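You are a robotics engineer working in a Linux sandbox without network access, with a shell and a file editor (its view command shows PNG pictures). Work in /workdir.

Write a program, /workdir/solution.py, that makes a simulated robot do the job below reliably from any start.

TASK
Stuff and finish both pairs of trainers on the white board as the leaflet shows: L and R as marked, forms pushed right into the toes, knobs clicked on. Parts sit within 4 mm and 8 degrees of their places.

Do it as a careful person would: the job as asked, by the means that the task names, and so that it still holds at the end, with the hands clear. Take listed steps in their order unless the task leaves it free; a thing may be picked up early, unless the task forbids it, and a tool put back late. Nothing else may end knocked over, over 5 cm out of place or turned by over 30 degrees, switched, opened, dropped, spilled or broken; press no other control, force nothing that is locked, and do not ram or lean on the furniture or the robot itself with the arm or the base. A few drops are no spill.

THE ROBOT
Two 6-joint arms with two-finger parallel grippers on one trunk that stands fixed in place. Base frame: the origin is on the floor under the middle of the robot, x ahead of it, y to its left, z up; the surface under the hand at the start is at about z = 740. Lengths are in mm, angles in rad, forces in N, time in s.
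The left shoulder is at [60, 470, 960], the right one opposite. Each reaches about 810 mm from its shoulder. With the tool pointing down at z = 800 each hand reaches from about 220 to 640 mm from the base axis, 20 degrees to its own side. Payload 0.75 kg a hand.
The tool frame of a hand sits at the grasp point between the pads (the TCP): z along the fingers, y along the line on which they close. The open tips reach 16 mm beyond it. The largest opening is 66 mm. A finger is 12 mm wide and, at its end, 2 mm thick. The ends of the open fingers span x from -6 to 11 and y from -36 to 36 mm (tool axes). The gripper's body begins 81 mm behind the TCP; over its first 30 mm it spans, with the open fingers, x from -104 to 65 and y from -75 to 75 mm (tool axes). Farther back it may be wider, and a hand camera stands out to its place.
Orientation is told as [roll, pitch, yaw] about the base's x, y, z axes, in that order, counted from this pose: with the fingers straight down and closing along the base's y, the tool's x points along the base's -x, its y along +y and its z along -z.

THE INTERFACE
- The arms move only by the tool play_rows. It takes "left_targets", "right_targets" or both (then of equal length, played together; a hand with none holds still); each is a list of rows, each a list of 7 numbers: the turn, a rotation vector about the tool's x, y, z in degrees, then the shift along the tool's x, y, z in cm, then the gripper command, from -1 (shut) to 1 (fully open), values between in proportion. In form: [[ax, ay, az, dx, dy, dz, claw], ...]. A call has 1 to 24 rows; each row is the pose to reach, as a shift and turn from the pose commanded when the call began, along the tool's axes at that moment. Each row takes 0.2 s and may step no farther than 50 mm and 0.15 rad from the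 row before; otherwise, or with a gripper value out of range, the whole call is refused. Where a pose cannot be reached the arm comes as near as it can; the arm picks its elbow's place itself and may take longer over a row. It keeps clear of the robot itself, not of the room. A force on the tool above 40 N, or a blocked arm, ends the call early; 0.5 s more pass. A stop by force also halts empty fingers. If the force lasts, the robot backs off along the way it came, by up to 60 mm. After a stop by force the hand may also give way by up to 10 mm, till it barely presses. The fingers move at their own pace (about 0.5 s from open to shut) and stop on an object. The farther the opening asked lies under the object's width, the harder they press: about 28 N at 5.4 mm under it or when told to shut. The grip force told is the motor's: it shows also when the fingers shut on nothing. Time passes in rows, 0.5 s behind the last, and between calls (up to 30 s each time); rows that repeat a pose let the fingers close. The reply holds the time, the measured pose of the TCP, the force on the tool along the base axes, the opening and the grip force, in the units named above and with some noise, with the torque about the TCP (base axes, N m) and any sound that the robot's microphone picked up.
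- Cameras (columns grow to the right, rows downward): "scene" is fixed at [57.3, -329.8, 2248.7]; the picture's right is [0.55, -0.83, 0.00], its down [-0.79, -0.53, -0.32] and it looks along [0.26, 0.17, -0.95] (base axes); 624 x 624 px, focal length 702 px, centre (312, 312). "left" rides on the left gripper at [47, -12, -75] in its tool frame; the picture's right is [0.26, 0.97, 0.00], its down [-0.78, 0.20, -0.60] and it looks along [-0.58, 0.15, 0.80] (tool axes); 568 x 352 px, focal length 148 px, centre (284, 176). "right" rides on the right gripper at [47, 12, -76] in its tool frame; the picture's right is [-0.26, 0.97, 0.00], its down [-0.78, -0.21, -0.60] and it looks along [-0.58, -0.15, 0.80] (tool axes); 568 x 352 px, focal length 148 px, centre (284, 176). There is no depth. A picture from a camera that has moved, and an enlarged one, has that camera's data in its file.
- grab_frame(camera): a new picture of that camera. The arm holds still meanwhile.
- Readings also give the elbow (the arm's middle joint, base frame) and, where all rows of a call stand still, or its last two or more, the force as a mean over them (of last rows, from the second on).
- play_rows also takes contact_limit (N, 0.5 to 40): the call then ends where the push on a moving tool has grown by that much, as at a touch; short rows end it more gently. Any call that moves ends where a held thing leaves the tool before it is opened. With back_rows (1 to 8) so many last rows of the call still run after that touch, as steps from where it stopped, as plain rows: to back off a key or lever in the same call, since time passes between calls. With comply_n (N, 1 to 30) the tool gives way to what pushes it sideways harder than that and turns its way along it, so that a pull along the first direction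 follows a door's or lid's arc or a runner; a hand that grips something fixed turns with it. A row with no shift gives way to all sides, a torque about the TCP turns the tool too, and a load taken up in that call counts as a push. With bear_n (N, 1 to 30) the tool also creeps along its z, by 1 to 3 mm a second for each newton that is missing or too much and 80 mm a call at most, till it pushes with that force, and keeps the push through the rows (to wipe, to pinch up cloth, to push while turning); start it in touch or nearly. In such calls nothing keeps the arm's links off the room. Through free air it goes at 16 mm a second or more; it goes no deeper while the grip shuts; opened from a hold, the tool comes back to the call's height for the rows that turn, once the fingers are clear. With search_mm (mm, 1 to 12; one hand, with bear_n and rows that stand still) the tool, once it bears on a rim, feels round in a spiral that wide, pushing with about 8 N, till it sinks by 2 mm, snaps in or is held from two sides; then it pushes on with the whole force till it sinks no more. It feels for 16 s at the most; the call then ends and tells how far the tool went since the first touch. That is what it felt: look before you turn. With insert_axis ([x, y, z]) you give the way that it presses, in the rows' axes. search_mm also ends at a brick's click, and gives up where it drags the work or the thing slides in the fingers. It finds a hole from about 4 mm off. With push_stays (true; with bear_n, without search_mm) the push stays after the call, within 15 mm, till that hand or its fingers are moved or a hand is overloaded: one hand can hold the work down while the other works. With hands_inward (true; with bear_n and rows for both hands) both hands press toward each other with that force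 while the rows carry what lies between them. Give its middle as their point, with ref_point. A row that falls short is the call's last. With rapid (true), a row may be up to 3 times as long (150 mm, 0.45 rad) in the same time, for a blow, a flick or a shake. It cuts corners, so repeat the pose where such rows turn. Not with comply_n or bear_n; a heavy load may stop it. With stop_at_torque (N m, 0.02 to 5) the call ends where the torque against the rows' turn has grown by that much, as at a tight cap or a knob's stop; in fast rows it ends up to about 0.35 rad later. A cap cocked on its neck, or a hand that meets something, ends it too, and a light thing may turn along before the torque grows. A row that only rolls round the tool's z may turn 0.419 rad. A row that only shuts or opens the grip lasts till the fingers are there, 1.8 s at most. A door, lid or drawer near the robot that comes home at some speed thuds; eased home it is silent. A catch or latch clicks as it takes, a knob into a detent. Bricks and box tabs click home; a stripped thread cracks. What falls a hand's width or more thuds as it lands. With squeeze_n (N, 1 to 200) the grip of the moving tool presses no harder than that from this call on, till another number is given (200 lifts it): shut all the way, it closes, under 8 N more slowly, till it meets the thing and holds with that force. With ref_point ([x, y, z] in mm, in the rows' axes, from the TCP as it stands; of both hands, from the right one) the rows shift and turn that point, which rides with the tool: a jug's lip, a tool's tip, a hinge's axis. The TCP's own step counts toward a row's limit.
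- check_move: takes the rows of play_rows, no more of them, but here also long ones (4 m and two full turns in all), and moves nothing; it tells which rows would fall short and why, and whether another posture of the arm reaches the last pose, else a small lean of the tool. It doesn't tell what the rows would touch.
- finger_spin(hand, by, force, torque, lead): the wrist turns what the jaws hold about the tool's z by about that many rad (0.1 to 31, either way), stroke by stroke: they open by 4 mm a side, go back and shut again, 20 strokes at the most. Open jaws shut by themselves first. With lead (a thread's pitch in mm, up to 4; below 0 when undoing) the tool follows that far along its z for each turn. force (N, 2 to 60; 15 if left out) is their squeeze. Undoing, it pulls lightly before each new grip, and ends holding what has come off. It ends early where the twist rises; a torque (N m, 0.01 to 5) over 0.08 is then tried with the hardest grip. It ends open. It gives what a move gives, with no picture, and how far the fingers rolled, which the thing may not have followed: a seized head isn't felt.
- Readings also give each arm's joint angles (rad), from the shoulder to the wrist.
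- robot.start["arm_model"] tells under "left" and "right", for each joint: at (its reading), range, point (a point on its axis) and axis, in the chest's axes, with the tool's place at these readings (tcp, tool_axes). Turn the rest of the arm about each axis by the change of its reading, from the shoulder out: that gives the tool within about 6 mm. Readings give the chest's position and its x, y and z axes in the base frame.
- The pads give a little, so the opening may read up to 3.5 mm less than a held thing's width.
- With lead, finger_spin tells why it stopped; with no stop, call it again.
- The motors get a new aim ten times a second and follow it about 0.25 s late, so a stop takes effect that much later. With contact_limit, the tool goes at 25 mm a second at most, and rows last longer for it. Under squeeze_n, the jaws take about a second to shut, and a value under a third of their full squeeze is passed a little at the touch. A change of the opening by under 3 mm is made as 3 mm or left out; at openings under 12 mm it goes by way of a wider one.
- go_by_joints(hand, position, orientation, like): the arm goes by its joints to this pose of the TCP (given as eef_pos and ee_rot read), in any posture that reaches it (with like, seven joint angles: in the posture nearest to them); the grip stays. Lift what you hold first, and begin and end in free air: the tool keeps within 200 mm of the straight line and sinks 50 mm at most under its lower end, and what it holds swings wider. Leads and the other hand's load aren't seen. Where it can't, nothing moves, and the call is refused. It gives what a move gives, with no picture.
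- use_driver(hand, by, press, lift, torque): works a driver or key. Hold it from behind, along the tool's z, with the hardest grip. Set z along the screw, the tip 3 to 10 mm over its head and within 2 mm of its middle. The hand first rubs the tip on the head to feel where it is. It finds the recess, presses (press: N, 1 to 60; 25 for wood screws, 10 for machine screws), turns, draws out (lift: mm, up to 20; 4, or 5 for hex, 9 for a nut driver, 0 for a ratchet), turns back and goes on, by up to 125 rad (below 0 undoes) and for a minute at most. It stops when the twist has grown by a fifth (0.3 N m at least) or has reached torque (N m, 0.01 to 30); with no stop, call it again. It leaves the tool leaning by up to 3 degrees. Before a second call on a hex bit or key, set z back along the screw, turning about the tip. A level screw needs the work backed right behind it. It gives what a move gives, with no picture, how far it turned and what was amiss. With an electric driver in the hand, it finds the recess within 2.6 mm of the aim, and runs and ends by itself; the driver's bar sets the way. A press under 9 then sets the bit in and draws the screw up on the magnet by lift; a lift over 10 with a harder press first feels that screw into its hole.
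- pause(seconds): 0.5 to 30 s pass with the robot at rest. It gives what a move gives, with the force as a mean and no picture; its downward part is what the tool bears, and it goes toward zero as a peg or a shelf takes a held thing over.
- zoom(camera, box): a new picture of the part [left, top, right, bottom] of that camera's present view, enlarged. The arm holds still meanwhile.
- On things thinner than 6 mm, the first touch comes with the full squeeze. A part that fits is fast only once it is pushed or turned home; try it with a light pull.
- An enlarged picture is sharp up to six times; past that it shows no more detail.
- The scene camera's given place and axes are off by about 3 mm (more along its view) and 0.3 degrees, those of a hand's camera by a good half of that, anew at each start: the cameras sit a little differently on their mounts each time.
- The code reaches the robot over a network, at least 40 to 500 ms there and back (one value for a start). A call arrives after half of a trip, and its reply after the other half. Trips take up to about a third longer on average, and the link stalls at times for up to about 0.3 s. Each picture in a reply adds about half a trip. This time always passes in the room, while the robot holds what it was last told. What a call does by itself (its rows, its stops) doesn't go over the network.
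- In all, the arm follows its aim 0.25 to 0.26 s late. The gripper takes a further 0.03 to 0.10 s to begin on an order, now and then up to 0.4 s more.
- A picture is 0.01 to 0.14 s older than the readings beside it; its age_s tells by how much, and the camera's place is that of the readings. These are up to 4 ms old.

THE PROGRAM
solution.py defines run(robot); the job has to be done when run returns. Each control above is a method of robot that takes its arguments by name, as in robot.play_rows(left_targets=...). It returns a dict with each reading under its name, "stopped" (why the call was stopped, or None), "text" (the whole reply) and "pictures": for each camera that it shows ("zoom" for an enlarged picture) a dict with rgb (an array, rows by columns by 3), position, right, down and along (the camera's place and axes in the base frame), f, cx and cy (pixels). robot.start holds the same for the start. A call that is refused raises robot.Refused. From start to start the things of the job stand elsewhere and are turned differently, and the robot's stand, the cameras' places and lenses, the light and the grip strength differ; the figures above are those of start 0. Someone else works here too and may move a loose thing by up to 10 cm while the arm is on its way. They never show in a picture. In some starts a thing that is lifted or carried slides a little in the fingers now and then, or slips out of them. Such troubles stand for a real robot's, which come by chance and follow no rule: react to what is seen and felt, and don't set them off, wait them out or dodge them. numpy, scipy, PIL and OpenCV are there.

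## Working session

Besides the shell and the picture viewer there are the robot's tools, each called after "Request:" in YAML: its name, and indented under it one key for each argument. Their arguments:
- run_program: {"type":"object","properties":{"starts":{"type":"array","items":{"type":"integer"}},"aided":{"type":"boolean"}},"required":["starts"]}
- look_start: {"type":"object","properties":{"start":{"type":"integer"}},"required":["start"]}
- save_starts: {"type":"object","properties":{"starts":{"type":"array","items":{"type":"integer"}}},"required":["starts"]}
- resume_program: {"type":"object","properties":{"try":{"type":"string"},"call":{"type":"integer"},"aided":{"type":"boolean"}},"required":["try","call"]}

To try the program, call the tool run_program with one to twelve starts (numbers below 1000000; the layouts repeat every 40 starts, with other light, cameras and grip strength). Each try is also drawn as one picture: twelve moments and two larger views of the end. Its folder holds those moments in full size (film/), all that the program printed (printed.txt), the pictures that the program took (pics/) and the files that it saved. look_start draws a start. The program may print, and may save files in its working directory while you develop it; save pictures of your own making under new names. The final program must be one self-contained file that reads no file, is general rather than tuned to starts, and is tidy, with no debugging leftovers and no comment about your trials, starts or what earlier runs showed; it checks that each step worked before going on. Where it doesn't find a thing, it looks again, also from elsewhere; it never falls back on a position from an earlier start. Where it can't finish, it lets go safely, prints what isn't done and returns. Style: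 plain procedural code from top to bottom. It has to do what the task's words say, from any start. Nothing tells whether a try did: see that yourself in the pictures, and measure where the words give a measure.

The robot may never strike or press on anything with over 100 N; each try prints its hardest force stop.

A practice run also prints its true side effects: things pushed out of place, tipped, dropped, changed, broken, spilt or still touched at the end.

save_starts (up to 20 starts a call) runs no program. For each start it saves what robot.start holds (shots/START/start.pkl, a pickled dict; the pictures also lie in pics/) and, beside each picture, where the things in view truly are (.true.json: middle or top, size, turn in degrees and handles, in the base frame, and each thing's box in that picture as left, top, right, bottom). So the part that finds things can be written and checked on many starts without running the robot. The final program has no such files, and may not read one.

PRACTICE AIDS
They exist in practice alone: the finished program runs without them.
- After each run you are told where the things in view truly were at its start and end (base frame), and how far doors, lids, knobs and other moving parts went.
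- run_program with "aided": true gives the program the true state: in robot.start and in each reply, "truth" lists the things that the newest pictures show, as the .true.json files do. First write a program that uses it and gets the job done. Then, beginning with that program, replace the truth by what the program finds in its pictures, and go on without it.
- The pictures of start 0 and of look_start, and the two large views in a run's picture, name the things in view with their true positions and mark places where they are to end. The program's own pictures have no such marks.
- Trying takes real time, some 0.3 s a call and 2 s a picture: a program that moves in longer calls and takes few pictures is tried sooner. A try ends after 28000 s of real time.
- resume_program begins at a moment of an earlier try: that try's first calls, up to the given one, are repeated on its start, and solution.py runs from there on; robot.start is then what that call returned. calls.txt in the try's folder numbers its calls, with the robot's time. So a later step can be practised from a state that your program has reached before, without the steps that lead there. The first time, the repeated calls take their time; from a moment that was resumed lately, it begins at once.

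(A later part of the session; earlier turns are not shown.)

```bash
cd /workdir && cat src/2_arm.py
```

```text
# ---------------------------------------------------------------- true hand poses
# Each arm's errors are 18 numbers: joint offsets, the base's pose and the camera's seat.

ERROR_SIZE = np.r_[np.array([1.0, 0.6, 0.6, 2.5, 2.5, 2.5]) * DEG,
                   np.full(3, 0.25 * DEG), np.full(3, 6.0), np.full(3, 0.15 * DEG), np.full(3, 2.0)]


def true_tool(hand, q, errors=None):
    e = S.arm[hand].errors if errors is None else errors
    return nudge(e[6:12], shoulder(hand)) @ forward(hand, q + e[:6])


def true_seat(hand, errors=None):
    e = S.arm[hand].errors if errors is None else errors
    return nudge(e[12:], S.arm[hand].seat[:3, 3]) @ S.arm[hand].seat


def joints_for(hand, T):
    """The joint readings at which the hand truly has pose T."""
    e = S.arm[hand].errors
    return inverse(hand, inv(nudge(e[6:12], shoulder(hand))) @ T) - e[:6]


def take_readings(reply):
    for hand, arm in S.arm.items():
        R = Rotation.from_euler("xyz", reply[hand + "_ee_rot"]).as_matrix() @ DOWN
        arm.read = pose(R, reply[hand + "_eef_pos"])
        rounded, exact = np.delete(reply[hand + "_joint angles"], 2), inverse(hand, arm.read)
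        arm.q = exact if abs(exact - rounded).max() < 0.01 else rounded
        arm.width = reply[hand + "_gripper_width"]
    S.snapped |= "snap" in reply["text"] or "click" in reply["text"]


def where(hand):
    return true_tool(hand, S.arm[hand].q)


def fit_errors(hand):
    """Fit the arm's errors to every sighting of the board."""
    arm = S.arm[hand]

    def misfit(x):
        e = x * ERROR_SIZE
        seat = true_seat(hand, e)
        out = [x]
        for q, seen, weight in arm.sightings:
            C = true_tool(hand, q, e) @ seat
            out.append(weight @ np.r_[rotvec(C @ inv(seen)), C[:3, 3] - seen[:3, 3]])
        return np.concatenate(out)

    arm.errors = least_squares(misfit, arm.errors / ERROR_SIZE, loss="soft_l1", f_scale=2, max_nfev=12).x * ERROR_SIZE


# ---------------------------------------------------------------- moving
# A joint stops short of its command by its friction and the arm's weight, so every row leads it by that much.

LEVER = np.array([650, 650, 450, 150, 200, 20])
SIX = np.arange(6)


def leads(hand, q):
    """How far each joint's command has to be ahead of it, for a falling and for a rising angle."""
    upper, fore = (ry(q[1]) @ UPPER)[0] / 300, np.sin(q[1] + q[2])
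    out = (rz(-SIDE[hand] * q[0]) @ forward(hand, q)[:3, 2])[0]
    load = S.arm[hand].load * np.array([upper + fore + 0.7 * out, fore + 0.7 * out])
    return np.array([[-2.6, -9.6 - 28 * upper - 16.3 * fore - 4.8 * out - 2.5 * load[0],
                      -4.3 - 11.2 * fore - 3 * out - 2.5 * load[1], -2.9, -3.9, -1.9],
                     [2.8, 0.5 - 7.5 * upper - 0.5 * load[0], -1.7 + 2.3 * fore + 3 * out - 0.5 * load[1],
                      2.2, 4.7, 3.3]]) / 1000


def lose_commands():
    """After a stop, both arms are commanded to where they stand, which is known only roughly."""
    for arm in S.arm.values():
        arm.aim, arm.command, arm.lost = arm.q, arm.read, True


def play(hand, commands, **options):
    """Play commanded joint angles as rows."""
    arm = S.arm[hand]
    poses, last = [], arm.command
    for q in commands:
        T = forward(hand, q)
        n = int(max(apart(T, last) / 49, norm(rotvec(inv(last) @ T)) / 0.147)) + 1
        poses += [between(last, T, (i + 1) / n) for i in range(n)]
        last = T
    for i in range(0, len(poses), 24):
        steps = [inv(arm.command) @ T for T in poses[i:i + 24]]
        rows = [np.r_[rotvec(D) / DEG, D[:3, 3] / 10, arm.claw].tolist() for D in steps]
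        reply = S.robot.play_rows(**{hand + "_targets": rows}, **options)
        take_readings(reply)
        if reply["stopped"] or "out of reach" in reply["text"]:
            lose_commands()
            raise Trouble("the %s arm was stopped: %s" % (hand, reply["stopped"] or "out of reach"))
        arm.command = poses[i:i + 24][-1]
    arm.aim = commands[-1]


def follow(hand, path, **options):
    """Move through joint angles, leading each joint by its friction."""
    arm = S.arm[hand]
    lead, turned, commands = np.clip(arm.aim - arm.q, *leads(hand, arm.q)), arm.q.copy(), []
    for q in path:
        going = abs(q - turned) * LEVER > 0.35
        lead = np.where(going, leads(hand, q)[(q > turned).astype(int), SIX], lead)
        turned = np.where(going, q, turned)
        commands.append(turned + lead)
    play(hand, commands + commands[-1:], **options)


def glide(hand, *poses, step=12.0):
    """Move the hand along straight lines through the poses."""
    line = [where(hand)]
    for B in poses:
        A = line[-1]
        n = int(max(apart(A, B) / step, norm(rotvec(inv(A) @ B)) / min(0.11, step / 150))) + 1
        line += [between(A, B, (i + 1) / n) for i in range(n)]
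    path = joints_for(hand, np.array(line))
    if not allowed(path[1:], 0.02).all() or abs(np.diff(path, axis=0)).max() > 0.6:
        raise Trouble("a pose is out of the %s arm's reach" % hand)
    follow(hand, np.clip(path[1:], LOW, HIGH))


def settle(hand, T, within=1.3, tries=3):
    """Work off what is left between the hand and pose T, in free air."""
    trim = np.zeros(3)
    for i in range(tries):
        miss = T[:3, 3] - where(hand)[:3, 3]
        if norm(miss) < within:
            break
        trim += 0.8 * np.clip(miss, -4, 4) * (i > 0)
        glide(hand, shift(*trim) @ T)


def set_claw(hand, width, **options):
    """Open or shut the fingers to a width, the arm keeping still."""
    arm = S.arm[hand]
    arm.claw = float(np.clip(width / 33 - 1, -1, 1))
    play(hand, [arm.aim] * 3, **options)


def jump(hand, q):
    """Go by the joints in free air, which also makes the commanded pose known again."""
    arm = S.arm[hand]
    aim = q + leads(hand, q)[(q > arm.q).astype(int), SIX]
    T = forward(hand, aim)
    reply = S.robot.go_by_joints(hand=hand, position=T[:3, 3].tolist(), like=np.insert(aim, 2, 0).tolist(),
                                 orientation=Rotation.from_matrix(T[:3, :3] @ DOWN).as_euler("xyz").tolist())
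    take_readings(reply)
    arm.aim, arm.command, arm.lost = aim, T, False
    if reply["stopped"]:
        lose_commands()


def start_arms(robot):
    S.robot, S.snapped = robot, False
    S.arm = {hand: SimpleNamespace(errors=np.zeros(18), load=0.0, claw=1.0, sightings=[], leg=None)
             for hand in SIDE}
    take_readings(robot.start)
    for hand, arm in S.arm.items():
        arm.seat = inv(arm.read) @ camera_pose(robot.start["pictures"][hand])
    lose_commands()
```

```bash
cd /workdir && cat src/3_vision.py
```

```text
# ---------------------------------------------------------------- pictures

LIGHT, RED, WARM, BLUE = range(4)
PLATE = (176.0, 841.0)


def camera_pose(picture):
    R = np.array([picture["right"], picture["down"], picture["along"]], float).T
    return pose(Rotation.from_matrix(R).as_matrix(), picture["position"])


def make_view(picture, place):
    """A picture with its camera's true pose and the colour channels in which edges are sought."""
    rgb = np.asarray(picture["rgb"]).astype(np.float32)
    r, g, b = np.moveaxis(cv2.GaussianBlur(rgb, (0, 0), 0.8), 2, 0)
    return SimpleNamespace(rgb=rgb, place=place, f=picture["f"], centre=np.array([picture["cx"], picture["cy"]]) - 0.5,
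                           size=np.array(rgb.shape[1::-1]), channels=np.stack([b, r - g, r - b, b - g]),
                           free=np.ones(rgb.shape[:2], bool), blurred={})


def pixels(view, points):
    """Where points of the base frame show in a view, and how far ahead of it they are."""
    P = apply(inv(view.place), points)
    return view.f * P[..., :2] / np.maximum(P[..., 2:], 1e-3) + view.centre, P[..., 2]


def in_view(view, uv, depth):
    u, v = np.moveaxis(np.clip(uv, 0, view.size - 1).astype(int), -1, 0)
    return (depth > 15) & (uv > 2).all(-1) & (uv < view.size - 3).all(-1) & view.free[v, u]


def sample(channels, which, uv):
    height, width = channels.shape[1:]
    u, v = np.clip(uv[..., 0], 0, width - 1), np.clip(uv[..., 1], 0, height - 1) + height * which
    return cv2.remap(channels.reshape(-1, width), u.astype(np.float32), v.astype(np.float32), cv2.INTER_LINEAR)


def from_above(view, frame, half, grain):
    """The view laid flat on the plane of a frame: colours, where they are valid, and each cell's place."""
    x, y = np.meshgrid(np.arange(half[0], -half[0] - 1e-6, -grain), np.arange(half[1], -half[1] - 1e-6, -grain),
                       indexing="ij")
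    points = apply(frame, np.stack([x, y, 0 * x], -1))
    uv, depth = pixels(view, points)
    valid = in_view(view, uv, depth)
    uv = np.clip(uv, -1, view.size).astype(np.float32)
    return cv2.remap(view.rgb, uv[..., 0], uv[..., 1], cv2.INTER_LINEAR), valid, points


def zoom_box(whole, points):
    """The box of a camera's view that holds the points, or None if they are not in it."""
    uv, depth = pixels(whole, points)
    if (depth < 15).all():
        return None
    uv = np.clip(uv[depth >= 15], 0, whole.size)
    half = np.clip(np.max(np.ptp(uv, axis=0) / whole.size), 1 / 6, 1) * whole.size / 2
    middle = np.clip((uv.min(0) + uv.max(0)) / 2, half, whole.size - half)
    return [int(round(v)) for v in np.r_[middle - half, middle + half]]


FINGER = np.array([[x, y, z] for z, xs, thick in ((17, (-3, 10), 3.5), (-50, (-27, 35), 33))
                   for x in xs for y in (-1, thick)], float)


def hide(view, points):
    """Mark what lies behind the hull of the points as not seen."""
    hull = cv2.convexHull(np.clip(pixels(view, points)[0], -2e4, 2e4).astype(np.int32))
    view.free &= cv2.fillConvexPoly(np.zeros(view.free.shape, np.uint8), hull, 1) == 0


def mask_fingers(view, width):
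    for side in (1, -1):
        hide(view, apply(view.hand, (FINGER + [0, width / 2, 0]) * [1, side, 1]))


def mask_arms(view):
    cube = grid((-1, 1), (-1, 1), (-1, 1))
    hide(view, grid((0, PLATE[0]), (-590, 590), PLATE[1:]))
    for hand, arm in S.arm.items():
        joints = [shoulder(hand) - [0, 0, 150], shoulder(hand), elbow(hand, arm.q), apply(arm.read, [0, 0, -HAND])]
        for a, b, girth in zip(joints, joints[1:], (70, 45, 35)):
            hide(view, np.vstack([a + girth * cube, b + girth * cube]))
        hide(view, apply(arm.read, np.vstack([grid((-105, 60), (-75, 75), (-75, -140)), grid([0], (-36, 36), (16, -200))])))


def look(camera, points=None):
    """A new view from a camera, enlarged on the given points."""
    whole = S.whole[camera]
    whole.place = S.scene_place if camera == "scene" else where(camera) @ true_seat(camera)
    box = None if points is None else zoom_box(whole, points)
    if box is None or box[2] - box[0] > 0.95 * whole.size[0]:
        picture = S.robot.grab_frame(camera=camera)["pictures"][camera]
    else:
        picture = S.robot.zoom(camera=camera, box=box)["pictures"]["zoom"]
    view = make_view(picture, whole.place)
    if camera != "scene":
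        view.q, view.hand = S.arm[camera].q, where(camera)
        mask_fingers(view, S.arm[camera].width)
    return view


def look_over_table():
    """One fine view of the table, pieced together from evenly exposed enlargements of the scene camera."""
    whole = look("scene")
    uv = pixels(whole, apply(S.board, grid(np.arange(-240, 300, 20), np.arange(-620, 621, 20), (0, 90))))[0]
    rgb, tile = np.zeros((*3 * whole.size[::-1], 3), np.float32), whole.size // 3
    for cell in grid(range(3), range(3)):
        if (uv // tile == cell).all(1).sum() > 3:
            box, (left, top) = np.r_[cell * tile, cell * tile + tile], cell * whole.size
            part = S.robot.zoom(camera="scene", box=box.tolist())["pictures"]["zoom"]["rgb"]
            gain = whole.rgb[box[1]:box[3], box[0]:box[2]].mean((0, 1)) / np.mean(part, (0, 1))
            rgb[top:top + whole.size[1], left:left + whole.size[0]] = gain * part
    cx, cy = 3 * (whole.centre + 0.5)
    view = make_view(dict(rgb=rgb, f=3 * whole.f, cx=cx, cy=cy), whole.place)
    view.free = rgb.any(2)
    mask_arms(view)
    return view


# ---------------------------------------------------------------- edge models
# An edge is a row: point, tangent, channel. The channel grows toward the tangent's right.

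def chain(points, step=4.0, channel=LIGHT):
    rows = []
    points = np.asarray(points, float)
        length = norm(b - a)
        n = max(1, round(length / step))
        rows += [np.r_[a + (b - a) * (i + 0.5) / n, (b - a) / length, channel] for i in range(n)]
    return np.array(rows)


def polygon(xy, z, step=4.0, sign=1, channel=LIGHT):
    """A level polygon whose channel is lower inside (sign 1) or higher inside (sign -1)."""
    P = np.c_[xy, np.full(len(xy), z)]
    if sign * np.cross(P, np.roll(P, -1, 0))[:, 2].sum() < 0:
        P = P[::-1]
    return chain(np.vstack([P, P[:1]]), step, channel)


def circle(centre, radius, n=24, sign=1, channel=LIGHT):
    a = sign * np.arange(n) * 2 * np.pi / n
    c, s, zero = np.cos(a), np.sin(a), np.zeros(n)
    return np.c_[centre + radius * np.c_[c, s, zero], -sign * s, sign * c, zero, zero + channel]


def rectangle(x, y, half_x, half_y):
    return np.array([[-1, -1], [1, -1], [1, 1], [-1, 1]]) * [half_x, half_y] + [x, y]


def moved(T, edges):
    return np.c_[apply(T, edges[:, :3]), edges[:, 3:6] @ T[:3, :3].T, edges[:, 6]]


def project_edges(view, edges):
    uv, depth = pixels(view, edges[:, :3])
    t = pixels(view, edges[:, :3] + 0.2 * edges[:, 3:6])[0] - uv
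    t /= norm(t)[:, None] + 1e-9
    return uv, np.c_[t[:, 1], -t[:, 0]] * -1, in_view(view, uv, depth)


def find_edges(view, edges, reach):
    """For each model edge, the nearest strong step in the picture along its normal."""
    uv, n, visible = project_edges(view, edges)
    s = np.arange(-reach - 1, reach + 1.01, 0.5)
    profile = sample(view.channels, edges[:, 6:], uv[:, None] + s[:, None] * n[:, None])
    g, s = profile[:, 2:] - profile[:, :-2], s[1:-1]
    i, j = np.clip(np.argmax(g * np.exp(-0.5 * (s / reach) ** 2), 1), 1, len(s) - 2), np.arange(len(edges))
    a, b, c = g[j, i - 1], g[j, i], g[j, i + 1]
    offset = s[i] + 0.5 * np.clip(0.5 * (a - c) / np.minimum(a - 2 * b + c, -1e-6), -1, 1)
    weight = np.clip(b / 10, 0, 1) * (b > 1.8) * (b >= a) * (b >= c) * visible
    return uv + offset[:, None] * n, n, weight, visible


def align(views, model, start, doubt, reaches=(10, 6, 4, 3, 2, 2), centre=None):
    """Refine the pose of a model on the edges in the views.

    model(view, pose) gives edges in the thing's frame; doubt is how far the start may be off
    (three turns about centre, three shifts). Gives the pose, the number of edges that were met,
    their share of those in view, and the information matrix.
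    """
    centre = start[:3, 3] if centre is None else centre
    d, prior = np.zeros(6), np.diag(np.asarray(doubt, float) ** -2)
    for reach in reaches:
        T = nudge(d, centre) @ start
        shapes = [model(view, T) for view in views]
        hits = [find_edges(view, moved(T, edges), reach) for view, edges in zip(views, shapes)]
        scale = 0.25 * reach
        for _ in range(3):
            T = nudge(d, centre) @ start
            info, pull, met, shown = np.zeros((6, 6)), np.zeros(6), 0, 0
            for view, edges, (uv, n, weight, visible) in zip(views, shapes, hits):
                P = apply(T, edges[:, :3])
                now, depth = pixels(view, P)
                miss = np.sum((uv - now) * n, 1) * visible
                G = np.c_[view.f * n, -np.sum(n * (now - view.centre), 1)] / np.maximum(depth, 15)[:, None]
                G = G @ view.place[:3, :3].T * visible[:, None]
                J = np.c_[np.cross(P - centre - d[3:], G), G]
                k = weight / (1 + (miss / scale) ** 2) / max(1, scale) ** 2
                info, pull = info + J.T @ (J * k[:, None]), pull + J.T @ (k * miss)
                met, shown = met + np.sum((weight > 0) & (abs(miss) < 0.6 * reach)), shown + visible.sum()
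            d = d + np.linalg.solve(info + prior, pull - prior @ d)
    return SimpleNamespace(pose=nudge(d, centre) @ start, met=met, shown=shown, share=met / max(shown, 1), info=info)


def rate(view, edges, poses, blur):
    """How well the edges lie on steps in the picture, at each of the poses."""
    if blur not in view.blurred:
        view.blurred[blur] = np.stack([cv2.GaussianBlur(c, (0, 0), blur) for c in view.channels])
    uv, depth = pixels(view, apply_each(poses, edges[:, :3]))
    t = pixels(view, apply_each(poses, edges[:, :3] + 0.2 * edges[:, 3:6]))[0] - uv
    n = np.stack([-t[..., 1], t[..., 0]], -1) * blur / (norm(t)[..., None] + 1e-9)
    step = sample(view.blurred[blur], edges[:, 6], uv + n) - sample(view.blurred[blur], edges[:, 6], uv - n)
    return (np.clip(step, -10, 25) * in_view(view, uv, depth)).mean(1)


# ---------------------------------------------------------------- the board

FLOOR, TOP = 9.0, 17.0
BAY_FLOOR, BOARD_TOP = 8.0, 16.0
BAY_Y = (150.0, 50.0, -50.0, -150.0)
GLYPH = {"L": [np.array([[17.3, 12], [-17.3, 12], [-17.3, -13.7], [-11.9, -13.7], [-11.9, 5], [17.3, 5]])],
         "R": [np.array([[16.6, 14.2], [-16.7, 14.2], [-16.7, 7.4], [-3.9, 7.4], [-3.9, -1], [-16.7, -8.9],
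                         [-16.7, -16.3], [-3, -7.5], [-0.7, -11.5], [3.8, -14.5], [8.9, -14.7], [13.3, -12.5],
                         [15.6, -9], [16.6, -4.6]]),
               np.array([[11.3, 7.5], [11.3, -2.8], [10.9, -5.4], [8.7, -7.7], [4.2, -7.7], [2.4, -6.3],
                         [1.3, -4.3], [1.3, 7.5]])]}


def letter(name, x, y, z, scale, step=4.0):
    return np.vstack([polygon(xy * scale + [x, y], z, step, 1 - 2 * i) for i, xy in enumerate(GLYPH[name])])


def board_edges():
    parts = []
    for name, y in zip("LRLR", BAY_Y):
        parts += [polygon(rectangle(-34, y, 25, 15), FLOOR, 5), letter(name, 41, y, FLOOR + 0.2, 1),
                  letter(name, -116.1, y, TOP + 0.1, 0.5, 3)]
    for s in (1, -1):
        parts += [chain([[128.1 * s, 190 * s, TOP], [128.1 * s, -190 * s, TOP]], 8),
                  chain([[-116 * s, 202.1 * s, TOP], [116 * s, 202.1 * s, TOP]], 8)]
    return np.vstack(parts)


BOARD = board_edges()


def spot_board(view):
    """The board's rough pose, by matching a drawing of it to the view laid flat."""
    grain = 2.5
    drawing = np.ones((int(250 / grain), int(396 / grain), 3), np.float32)
    for i, (name, y) in enumerate(zip("LRLR", BAY_Y)):
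        shapes = [(rectangle(-34, y, 25, 15), (0.85, 0.35, 0.15) if i > 1 else (0.2, 0.2, 0.2)),
                  (GLYPH[name][0] + [41, y], (0.2, 0.2, 0.2))]
        for xy, colour in shapes:
            cells = (np.array(drawing.shape[1::-1]) - 1) / 2 - xy[:, ::-1] / grain
            cv2.fillPoly(drawing, [np.round(cells).astype(np.int32)], colour)
    found = []
    for yaw in np.arange(-12, 13, 3) * DEG:
        rgb, _, points = from_above(view, flat(520, 0, yaw, TABLE + FLOOR), (350, 500), grain)
        score = cv2.matchTemplate(rgb, drawing, cv2.TM_CCOEFF_NORMED)
        i, j = np.unravel_index(score.argmax(), score.shape)
        found.append((score.max(), *points[i + len(drawing) // 2, j + drawing.shape[1] // 2, :2], yaw))
    return flat(*max(found)[1:])


def box_corners(T, low, high):
    return apply(T, grid(*zip(low, high)))


def find_board():
    """Fix the board's pose and correct the scene camera's place on it."""
    rough = spot_board(look("scene"))
    view = look("scene", box_corners(rough, (-150, -220, 0), (150, 220, 20)))
    fit = align([view], lambda *_: BOARD, rough, [0.004, 0.004, 0.05, 8, 8, 4], (14, 10, 6, 4, 3, 2, 2))
    if fit.met < 250 or fit.share < 0.55:
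        return False
    S.board = flat(*fit.pose[:2, 3], heading(fit.pose))
    S.scene_place = S.board @ inv(fit.pose) @ S.scene_place
    return True


def sight_board(hand, view, span):
    """Locate the hand's camera on the board, seeking over span rad, and refit the arm's errors."""
    eye, start = view.place[:3, 3], S.board
    if span:
        steps = np.arange(-span, span + 1e-6, 0.014)
        turns = grid(steps, steps, steps[::2]) @ view.place[:3, :3].T
        poses = np.array([nudge(np.r_[w, 0, 0, 0], eye) @ start for w in turns])
        start = poses[rate(view, BOARD[::3], poses, 3).argmax()]
    fit = align([view], lambda *_: BOARD, start, [0.05] * 3 + [15] * 3, (14, 10, 6, 4, 3, 2, 2), eye)
    if fit.met < 110 or fit.share < 0.6:
        return False
    spread = np.linalg.inv(fit.info) * 0.3 + np.diag([0.0012] * 3 + [0.3] * 3) ** 2
    S.arm[hand].sightings.append((view.q, S.board @ inv(fit.pose) @ view.place, np.linalg.inv(np.linalg.cholesky(spread))))
    fit_errors(hand)
    return True


def start_cameras():
    pictures = S.robot.start["pictures"]
    S.whole = {name: make_view(pictures[name], camera_pose(pictures[name])) for name in ("scene", *SIDE)}
    S.scene_place = S.whole["scene"].place
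```

```bash
cd /workdir && cat src/4_things.py src/5_room.py
```

```text
# ---------------------------------------------------------------- the things
# Each kind has a solid (points on its surface) and a model that gives its edges for a view.

POST = np.array([41.4, 0, 77.6])
DISC = pose(ry(0.23), (79.6, 0, 53.9))
LABEL = np.array([-14.2, 0, 71.5])
LACES = (((16, 24, 63.2), (15.9, 14.4, 66.8), (13.8, 1.8, 68.9), (9.3, -14.7, 69.1), (6, -27, 63.9)),
         ((5.9, 27, 63.9), (4.1, 15.7, 68.6), (-0.3, -3.7, 70), (-2.6, -15.3, 69.4), (-4.1, -27, 64.3)),
         ((36.5, 11, 65.2), (30.8, 24.6, 62.4), (25.4, 29.2, 61.2), (14.7, 31.6, 61.4), (4.9, 31.6, 64.2)))
KNOB_ON = 68.0
CARD_IN_STAND = 5.0


def block(low, high, step=2.0):
    return grid(*[np.linspace(a, b, int((b - a) / step) + 2) for a, b in zip(low, high)])


def drum(radius, height, centre=(0, 0, 0), hole=0.0):
    r, a, z = grid(np.linspace(hole, radius, 8), np.arange(48) * np.pi / 24, (0, height)).T
    return np.c_[r * np.cos(a), r * np.sin(a), z] + centre


def shoe_solid():
    stations = [-105, -100, -90, -75, -55, -30, -10, 20, 45, 77, 97, 107, 111]
    x, u = grid(np.arange(-105, 111.1, 2), np.linspace(-1, 1, 41)).T
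    y = u * np.interp(x, stations, [2, 15, 27, 35, 37.5, 35, 33.5, 38, 40, 35, 24, 14, 2])
    z = np.interp(x, stations, [40, 70, 81, 77, 65, 64, 72, 68, 63, 54, 46, 38, 30]) * (1 - 0.4 * u ** 12)
    collar = (x < -18) & (np.minimum((x + 45) / 44, 0) ** 2 + (y / 30) ** 2 < 1)
    return np.vstack([np.c_[x, y, np.where(collar, 19, z)], np.c_[x, y, 0 * z],
                      block((-111, -7, 90), (-96, 7, 94)), drum(10.3, 15.6, POST - [0, 0, 15.6])])


def form_solid():
    stations = [-51, -40, -25, -10, 5, 20, 32, 42, 48, 51]
    x, a = grid(np.r_[np.arange(-51, 44, 2.5), 44:51.1], np.linspace(0, np.pi, 41)).T
    w = np.interp(x, stations, [17.6, 20.9, 25.2, 27.4, 27.5, 25.9, 22.8, 17.4, 10, 1.5])
    h = np.interp(x, stations, [31, 33, 31.5, 28.8, 24.7, 20, 15, 10, 7, 6.5])
    return np.vstack([np.c_[x, (w - 1) * np.sign(np.cos(a)) * abs(np.cos(a)) ** 0.5, 6.3 + (h - 6.3) * np.sin(a) ** 3],
                      np.c_[x, w * np.cos(a), 0 * x], np.c_[x, w * np.sign(np.cos(a)), 0 * x + 5]])


SOLID = {"shoe": shoe_solid(), "form": form_solid(), "knob": np.vstack([drum(13.3, 9.8), drum(12, 11.4)]),
         "ring": drum(13.2, 14, hole=7), "card": block((-1.5, -25, 0), (1.5, 25, 75)),
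         "stand": np.vstack([block((-18, -32, 0), (18, 32, 4)), block((-7, -30, 4), (7, 30, 19))])}


def outline(view, T, points, sign=1, channel=LIGHT):
    """The edges where a convex solid ends in a view."""
    uv = pixels(view, apply(T, points))[0].astype(np.float32)
    ring = cv2.convexHull(uv, returnPoints=False)[::-sign, 0]
    ring = np.r_[ring, ring[0]]
    along = np.r_[0, np.cumsum(norm(np.diff(uv[ring], axis=0)))]
    return chain(resample(points[ring], along, np.linspace(0, along[-1], 65)), 1e3, channel)


def unhidden(view, T, edges, solid):
    """The edges that a convex part of the same thing does not cover."""
    hull = cv2.convexHull(pixels(view, apply(T, solid))[0].astype(np.float32))
    return edges[[cv2.pointPolygonTest(hull, tuple(uv), False) < 0 for uv in pixels(view, apply(T, edges[:, :3]))[0]]]


def lace_edges():
    """Both sides of the light laces and of the cord around the tongue."""
    middle = np.vstack([chain(np.array(lace) * [1, side, 1], 9) for lace in LACES for side in (1, -1)])
    across = np.c_[0.6 * np.cross([0, 0, 1], middle[:, 3:6]), np.zeros((len(middle), 4))]
    return np.vstack([middle + across, (middle - across) * [1, 1, 1, -1, -1, -1, 1]])


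SHOE_MARKS = np.vstack([lace_edges(), polygon(rectangle(*LABEL[:2], 3.25, 6), LABEL[2], 2, -1, BLUE)])


def shoe_edges(shoe, view, T):
    aside = {"L": -1.6, "R": 1.6}.get(shoe.side, 0)
    marks = np.vstack([moved(shift(y=aside) @ DISC, circle(np.zeros(3), 10.1, 32, -1)), SHOE_MARKS])
    if shoe.knob:
        knob = SOLID["knob"] + [POST[0], 0, KNOB_ON]
        return np.vstack([unhidden(view, T, marks, 1.15 * knob - 0.15 * POST), outline(view, T, knob, -1)[::2]])
    return np.vstack([unhidden(view, T, marks, drum(12, 16, POST - [0, 0, 16])),
                      circle(POST, 5.86, 24, -1, RED), circle(POST, 2.3, 8, 1, RED)])


def form_depth(view, shoe):
    """How far forward the form lies in a shoe, by the arch of its back; None if that does not show."""
    half = np.array([(16.3, 1.5), (13.6, 13), (11.3, 21), (9.1, 26), (6.5, 28.4)])
    arch = chain(np.c_[np.full(10, -50.5), np.r_[half, half[::-1] * [-1, 1]]], 2.0)
    poses = shoe.pose @ shift(*grid(np.arange(25, 54), np.arange(-8, 9), [19]).T)
    fit = align([view], lambda *_: arch, poses[rate(view, arch, poses, 3).argmax()], [1e-4] * 3 + [3, 3, 0.01], (7, 5, 4, 4))
    return (inv(shoe.pose) @ fit.pose)[0, 3] if fits(fit) else None


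def edges_of(thing, view, T):
    if thing.kind == "shoe":
        return shoe_edges(thing, view, T)
    if thing.kind == "knob":
        top = circle([0, 0, 11.3], 12.0, 48, -1)
        near = top[:, :2] @ apply(inv(T), view.place[:3, 3])[:2] > 0
        return top if fineness(view, T[:3, 3]) < 4 else np.vstack([outline(view, T, SOLID["knob"], -1), top[near]])
    if thing.kind == "card":
        edges = outline(view, T, grid((-1.5, 1.5), (-25, 25), (0, 75)), -1, WARM)
        return edges[apply(T, edges[:, :3])[:, 2] > ground(T[:3, 3]) + 22]
    if thing.colour == "orange":
        edges = outline(view, T, SOLID["ring"], -1, WARM)
        return np.vstack([edges[edges[:, 2] > 13], circle([0, 0, 14], 4.8, 16, 1, WARM)])
    return outline(view, T, SOLID[thing.kind])


def new_thing(kind, T, colour=None):
    return SimpleNamespace(kind=kind, pose=T, colour=colour, side=None, knob=False, placed=False, deeper=0.0)


def known(kind, colour=None, side=None):
    return [t for t in S.things if t.kind == kind and colour in (None, t.colour) and side in (None, t.side)]


def lacking(kind, colour=None):
    """Whether there is one more such thing than is known."""
    fitted = {"form": len(S.stuffed), "knob": sum(shoe.knob for shoe in known("shoe"))}.get(kind, 0)
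    return len(known(kind, colour)) + fitted < (1 if colour else {"ring": 2, "card": 1}.get(kind, 4))


def add_thing(view, thing):
    S.things.append(thing)
    hide(view, solid_of(thing))


def forget(thing):
    S.things = [other for other in S.things if other is not thing]


def name_of(thing):
    return " ".join(word for word in (thing.colour, thing.side, thing.kind) if word)


def solid_of(thing):
    """The thing's surface in the base frame."""
    parts = [SOLID[thing.kind]] + [SOLID["knob"] + [POST[0], 0, KNOB_ON]] * thing.knob
    return apply(thing.pose, np.vstack(parts))


# ---------------------------------------------------------------- finding things

def fineness(view, p):
    """Pixels to a mm at a point."""
    return view.f / max(pixels(view, p)[1], 20)


def search(view, thing, radius, turn):
    """The thing's best rough pose within a radius and a turn of the pose that it is taken to have."""
    step = max(radius / 6, 1.0)
    steps = np.arange(-radius, radius + 0.1, step)
    slides = shift(*grid(steps, steps).T)
    pivot = apply(thing.pose, POST * (thing.kind == "shoe"))
    blur, found = int(np.clip(0.7 * step * fineness(view, pivot), 1.5, 8)), []
    for yaw in np.linspace(-turn, turn, 2 * int(turn / (0.05 if thing.kind == "shoe" else 0.1)) + 1):
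        T = nudge(np.r_[0, 0, yaw, 0, 0, 0], pivot) @ thing.pose
        rating = rate(view, edges_of(thing, view, T), slides @ T, blur)
        found.append((rating.max(), slides[rating.argmax()] @ T))
    return max(found, key=lambda f: f[0])[1]


def refine(views, thing, T, tilt=0.001, rise=0.1, slide=5.0):
    """Fit the thing's edges from a rough pose."""
    pivot = apply(T, POST * (thing.kind == "shoe"))
    first = np.clip(3.5 * fineness(views[0], pivot), 4, 16)
    turn = 1e-4 if thing.kind in ("knob", "ring") else 0.1
    return align(views, lambda view, T: edges_of(thing, view, T), T, [tilt, tilt, turn, slide, slide, rise],
                 np.round(np.geomspace(first, max(2, first / 3.5), 5)), pivot)


def fits(fit):
    return fit.share > 0.55 and fit.met >= 22


def locate(view, thing, radius):
    """Correct a thing's pose from a view. Only a shoe's marks tell whether it is tilted or rides on a rim."""
    shoe = thing.kind == "shoe"
    rough = search(view, thing, radius, 0.02 * radius * (thing.kind not in ("knob", "ring")))
    fit = refine([view], thing, rough, *((0.05, 4) if shoe else (0.004, 0.3)))
    if fits(fit):
        level = flat(*fit.pose[:2, 3], heading(fit.pose), ground(fit.pose[:3, 3]) if shoe else thing.pose[2, 3])
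        thing.pose = fit.pose if shoe and not sits_level(fit.pose) else refine([view], thing, level, 1e-4, 0.01).pose
    return fits(fit)


def sits_level(T):
    return T[2, 2] > np.cos(1.5 * DEG) and abs(T[2, 3] - ground(T[:3, 3])) < 2.2


def colours_at(view, points):
    uv, depth = pixels(view, points)
    u, v = np.clip(uv, 0, view.size - 1).round().astype(int).T
    return view.rgb[v, u][in_view(view, uv, depth)]


def shades(rgb, table):
    """How much each pixel has of the colours that tell the things apart, from 0 to 1."""
    r, g, b = np.moveaxis(rgb / table + 0.03, -1, 0)
    warm, reddish = (r - b) / (r + b), (r - g) / (r + g)
    levels = dict(black=-1.25 * np.log(np.maximum(r, b)) * (g < 1.5 * r), orange=np.minimum(warm - 0.2, reddish - 0.14) / 0.08 * (r > 0.5),
                  yellow=np.minimum(warm - 0.2, 0.17 - reddish) / 0.08 * (r > 0.4), red=(reddish - 0.1) / 0.25,
                  blue=((b - g) / (b + g) - 0.08) / 0.15, white=0.4 + 0.6 * np.log(np.minimum(g, b)))
    return {name: np.clip(level, 0, 1) for name, level in levels.items()}


def table_colour(view):
    points = apply(S.board, grid(np.arange(-225, 120, 10), np.arange(-560, 561, 10), [0]))
    rgb = colours_at(view, points[(abs(points - S.board[:3, 3])[:, :2] > [135, 210]).any(1)])
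    grey = rgb[np.ptp(rgb, axis=1) < 0.3 * rgb.max(1)]
    return np.percentile(grey, 70, axis=0) if len(grey) else np.full(3, 128.0)


def round_mean(level, inner, outer):
    r = norm(grid(np.arange(-outer, outer + 1), np.arange(-outer, outer + 1))).reshape(2 * outer + 1, -1)
    ring = ((r >= inner) & (r <= outer)).astype(np.float32)
    return cv2.filter2D(level.astype(np.float32), -1, ring / ring.sum())


def seeds(view, table, height, colour, inside, outside, least):
    """Places on the table where a ring of a colour at some height stands out from the ring around it, best first."""
    rgb, valid, points = from_above(view, S.board @ shift(30, 0, height), (270, 620), 1.0)
    level = shades(rgb, table)[colour] * valid
    score = round_mean(level, *inside) - round_mean(level, *outside)
    peaks = (score > least) & (score == cv2.dilate(score, np.ones((25, 25)))) & valid
    kept = []
    for p in points[peaks][np.argsort(-score[peaks])]:
        if len(kept) < 12 and all(norm(p - other) > 18 for other in kept):
            kept.append(p)
    return kept


def ground(p):
    """The height on which a small thing would lie at a place."""
    x, y, _ = apply(inv(S.board), p)
    in_bay = np.hypot(max(abs(x) - 68, 0), min(abs(y - np.array(BAY_Y)))) < 42
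    return TABLE + (0 if abs(x) > 128 or abs(y) > 202 else BAY_FLOOR if in_bay else BOARD_TOP)


def on_ground(view, seed, height):
    """Slide a seed along its ray to that height over the ground, and give the ground there."""
    eye = view.place[:3, 3]
    z = ground(eye + (seed - eye) * (eye[2] - TABLE - BAY_FLOOR - height) / (eye[2] - seed[2]))
    return *(eye + (seed - eye) * (eye[2] - z - height) / (eye[2] - seed[2]))[:2], z


def share_of(view, table, colour, points):
    rgb = colours_at(view, points)
    return shades(rgb, table)[colour].mean() if len(rgb) else 0.0


def read_side(view, T):
    """The letter on a shoe's disc, or None if it is not clear."""
    scores = {}
    for side, aside in (("L", -1.6), ("R", 1.6)):
        rgb, _, _ = from_above(view, T @ shift(y=aside) @ DISC, (8, 8), 0.25)
        drawing = np.ones((53, 53), np.float32)
        for i, xy in enumerate(GLYPH[side]):
            cv2.fillPoly(drawing, [np.round(26 - 1.32 * xy[:, ::-1]).astype(np.int32)], i)
        drawing = cv2.GaussianBlur(drawing, (0, 0), 2)[:, 4:-4]
        scores[side] = cv2.matchTemplate(np.ascontiguousarray(rgb[..., 1]), drawing, cv2.TM_CCOEFF_NORMED).max()
    return max(scores, key=scores.get) if abs(scores["L"] - scores["R"]) > 0.15 else None


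def find_shoes(view, table):
    for seed in seeds(view, table, POST[2], "red", (3, 5), (7, 9), 0.3):
        x, y, z = on_ground(view, seed, POST[2])
        poses = flat(x, y, np.arange(90) * np.pi / 45, z) @ shift(-POST[0])
        marks = [share_of(view, table, "white", apply(T @ DISC, drum(9, 0)[-96::4]))
                 + share_of(view, table, "blue", apply(T, LABEL + block((-2, -4, 0), (2, 4, 0)))) for T in poses]
        shoe = new_thing("shoe", poses[np.argmax(marks)])
        rough, doubt = search(view, shoe, 3, 0.1), (0.01, 1)
        if refine([view], shoe, rough, *doubt).share < 0.7:
            doubt = (0.15, 8)
        fit = refine([view], shoe, rough, *doubt)
        if fit.share > 0.6 and fit.met > 35:
            vamp = apply(fit.pose, grid((58, 64, 70), (-18, -14, 14, 18), [54]))
            shoe.colour = "orange" if share_of(view, table, "orange", vamp) > 0.6 else "black"
            shoe.side = read_side(view, fit.pose)
            shoe.pose = refine([view], shoe, fit.pose, *doubt).pose
            if shoe.side and not known("shoe", shoe.colour, shoe.side):
                add_thing(view, shoe)


# kind, colour, height of the spot, rings inside and outside, least contrast, search radius and turn
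SPOTS = (("card", "yellow", 50, (0, 8), (40, 42), 0.1, 30, np.pi / 2),
         ("form", "black", 15, (0, 22), (58, 60), 0.3, 24, np.pi),
         ("ring", "orange", 8, (6, 11), (22, 24), 0.4, 8, 0),
         ("ring", "black", 8, (6, 11), (22, 24), 0.2, 8, 0),
         ("knob", "white", 11.5, (0, 10), (14, 16), 0.06, 4, 0))


def looks_right(view, table, thing, fit, colour):
    """Whether a fitted thing shows its edges and its colour."""
    points = SOLID[thing.kind] * [0.8, 0.8, 1]
    top = apply(fit.pose, points[points[:, 2] > 0.7 * points[:, 2].max() - 15 * (thing.kind == "form")])
    share = share_of(view, table, colour, top)
    return fits(fit) and share > (0.3 if colour in ("white", "black") else 0.5)


def find_loose(view):
    """Add the things that are lacking and show in a view."""
    table = table_colour(view)
    for thing in S.things:
        hide(view, solid_of(thing))
    if lacking("shoe"):
        find_shoes(view, table)
    for points in fixtures():
        hide(view, points)
    for kind, colour, height, inside, outside, least, radius, turn in SPOTS:
        own_colour = colour if kind == "ring" else None
        for seed in seeds(view, table, height, colour, inside, outside, least) if lacking(kind, own_colour) else []:
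            if not lacking(kind, own_colour) or not in_view(view, *pixels(view, seed)):
                continue
            x, y, z = on_ground(view, seed, height)
            thing = new_thing(kind, flat(x, y, 0, z + CARD_IN_STAND * (kind == "card")), own_colour)
            fit = refine([view], thing, search(view, thing, radius, turn))
            if kind == "form":
                thing.pose = fit.pose @ pose(rz(np.pi))
                fit = max(fit, refine([view], thing, search(view, thing, 12, 0.2)), key=lambda f: f.met)
            if looks_right(view, table, thing, fit, colour):
                thing.pose = fit.pose
                add_thing(view, thing)
                if kind == "card":
                    add_thing(view, new_thing("stand", shift(z=-CARD_IN_STAND) @ fit.pose))


def fixtures():
    """The leaflet, the slot and the bays' colour patches, which are not to be taken for loose things."""
    return [apply(S.board, points) for points in (
        np.vstack([grid([135], (-320, 320), [0]), grid((260, 360), (-320, 320), (0, 290))]),
        grid((110, 128), (-32, 32), (16, 32)), *[grid((-60, -8), (y - 16, y + 16), [FLOOR]) for y in BAY_Y])]


# ---------------------------------------------------------------- keeping clear
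# The room is a map of heights. Widened by each radius, it tells how far a point is from everything.

CELL, MAP_CORNER, MAP_SHAPE = 2.5, np.array([-100.0, -900.0]), (440, 720)
RADII = np.array([0, 2.5, 5, 7.5, 10, 15, 20], np.float32)
SLOT, SLOT_TOP, PEG_TOP = 119.0, 31.0, 36.0
PEGS = {"black": (-110.0, 100.0), "orange": (-110.0, -100.0)}


def shell(low, high, step=10.0):
    points = block(low, high, step)
    return points[((points == low) | (points == high)).any(1)]


def hand_shape(hand, opening):
    """Points on the fingers, their rail, the two cameras and the wrist, in the tool frame."""
    fingers = [(x, side * (opening / 2 + y), 16 - s) for s in range(0, 90, 6) for side in (-1, 1)
               for x in np.linspace(max(-3 - 0.47 * s, -28), min(7 + 0.38 * s, 33), 2 + s // 12)
               for y in (0, min(2 + 0.45 * s, 32))]
    y = 12 * SIDE[hand]
    return np.vstack([fingers, shell((-25, -80, -99), (28, 80, -73)), shell((-112, -25, -138), (-55, 25, -95)),
                      shell((38, y - 12, -95), (65, y + 12, -70)), shell((-35, -35, -220), (22, 35, -99), 14)])


def bare_room():
    """The heights of the table, the board, the leaflet, the benches beside and the robot's stand."""
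    cells = MAP_CORNER + CELL * grid(*map(np.arange, MAP_SHAPE))
    x, y = (apply(inv(S.board), np.c_[cells, np.zeros(len(cells))])[:, :2]).T
    from_base = np.hypot(cells[:, 0] - 60, abs(cells[:, 1]) - 470)
    layers = [BOARD_TOP * ((abs(x) < 129) & (abs(y) < 203)), SLOT_TOP * ((abs(x - SLOT) < 8) & (abs(y) < 31)),
              PEG_TOP * (np.hypot(x - PEGS["black"][0], abs(y) - PEGS["black"][1]) < 5),
              np.clip(2.1 * (x - 135), 0, 290) * (abs(y) < 320), 100 * (abs(y) > 680), 600 * (x > 400),
              (PLATE[1] - TABLE) * (cells[:, 0] < PLATE[0]), 120 * (from_base < 110), 230 * (from_base < 70)]
    return TABLE + np.max(layers, axis=0).reshape(MAP_SHAPE).astype(np.float32)


def cells_of(points):
    i = np.clip(((points[..., :2] - MAP_CORNER) / CELL + 0.5).astype(int), 0, np.array(MAP_SHAPE) - 1)
    return i[..., 0], i[..., 1]


def room_without(*left_out, floor=0.0):
    """The widened height maps with all things but some, and nothing lower than floor over the table."""
    heights = np.maximum(S.room, np.float32(TABLE + floor))
    for thing in S.things:
        if all(thing is not other for other in left_out):
            points = solid_of(thing)
            np.maximum.at(heights, cells_of(points), points[:, 2].astype(np.float32))
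    discs = [cv2.getStructuringElement(cv2.MORPH_ELLIPSE, (int(2 * r / CELL) + 1,) * 2) for r in RADII]
    return np.stack([cv2.dilate(heights, disc) for disc in discs], -1)


def clearance(room, poses, points, lift=0.0):
    """How far the points stay from everything at each pose, up to the largest radius."""
    placed = apply_each(poses, points).astype(np.float32)
    over = (placed[..., 2] + np.float32(lift))[..., None] - room[cells_of(placed)]
    return np.minimum(over, RADII).max(-1).min(-1)


def hand_clearance(room, hand, poses, opening):
    """The hand's clearance; the fingertips may come right down to what they reach for."""
    points = hand_shape(hand, opening)
    return clearance(room, poses, points, np.clip(0.2 * (points[:, 2] + 24), 0, 8))


# ---------------------------------------------------------------- routes through free air

def raised_path(hand, start, end, rise, turn):
    """Up by rise, across and down. With a turn the hand keeps its tilt, else the wrist's joints turn evenly."""
    u = np.linspace(-0.25, 1.25, 73)
    t, up = np.clip(u, 0, 1), np.clip(3 - 4 * abs(u - 0.5), 0, 1)
    even = start + t[:, None] * (end - start)
    poses = forward(hand, even)
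    w = wrist(hand, poses)
    longest = max(norm(w).max(), 590)
    w[:, 2] += rise * up
    w *= np.minimum(1, longest / norm(w))[:, None]
    R = poses[:, :3, :3]
    if turn is not None:
        R = rz(turn * t) @ R[0]
        R = Rotation.from_rotvec(t[:, None] * rotvec(poses[-1] @ pose(R[-1].T))).as_matrix() @ R
    path = inverse(hand, pose(R, shoulder(hand) + w + HAND * R[..., 2]))
    return path if turn is not None else np.c_[path[:, :3], even[:, 3:]]


def route(hand, start, end, room, opening, cargo=None, level=False):
    """The lowest clear way between two postures as rows of joint angles, slower near things; or None."""
    turns = [None]
    if level:
        short = heading(forward(hand, end) @ inv(forward(hand, start)))
        turns = [short, short - 2 * np.pi * np.sign(short)]
    for rise in (0, 25, 55, 90, 130, 190):
        for turn in turns:
            path = raised_path(hand, start, end, rise, turn)
            if not allowed(path).all() and allowed(start) or abs(np.diff(path, axis=0)).max() > 0.45:
                continue
            poses = true_tool(hand, path)
            gaps = hand_clearance(room, hand, poses, opening)
            if cargo is not None:
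                gaps = np.minimum(gaps, clearance(room, poses, cargo))
            if gaps[12:-12].min() < 10 or gaps[:12].min() < min(gaps[0], 10) - 3 or gaps[-12:].min() < min(gaps[-1], 10) - 3:
                continue
            pace = np.max([apart(poses[1:], poses[:-1]) / np.clip(2.2 * gaps[1:], 16, 44),
                           norm(rotvec(inv(poses[:-1]) @ poses[1:])) / 0.13, abs(np.diff(path, axis=0)).max(1) / 0.25], 0)
            along = np.r_[0, np.cumsum(pace + 1e-6)]
            return resample(path, along, np.linspace(0, along[-1], int(along[-1]) + 2)[1:])
    return None
```

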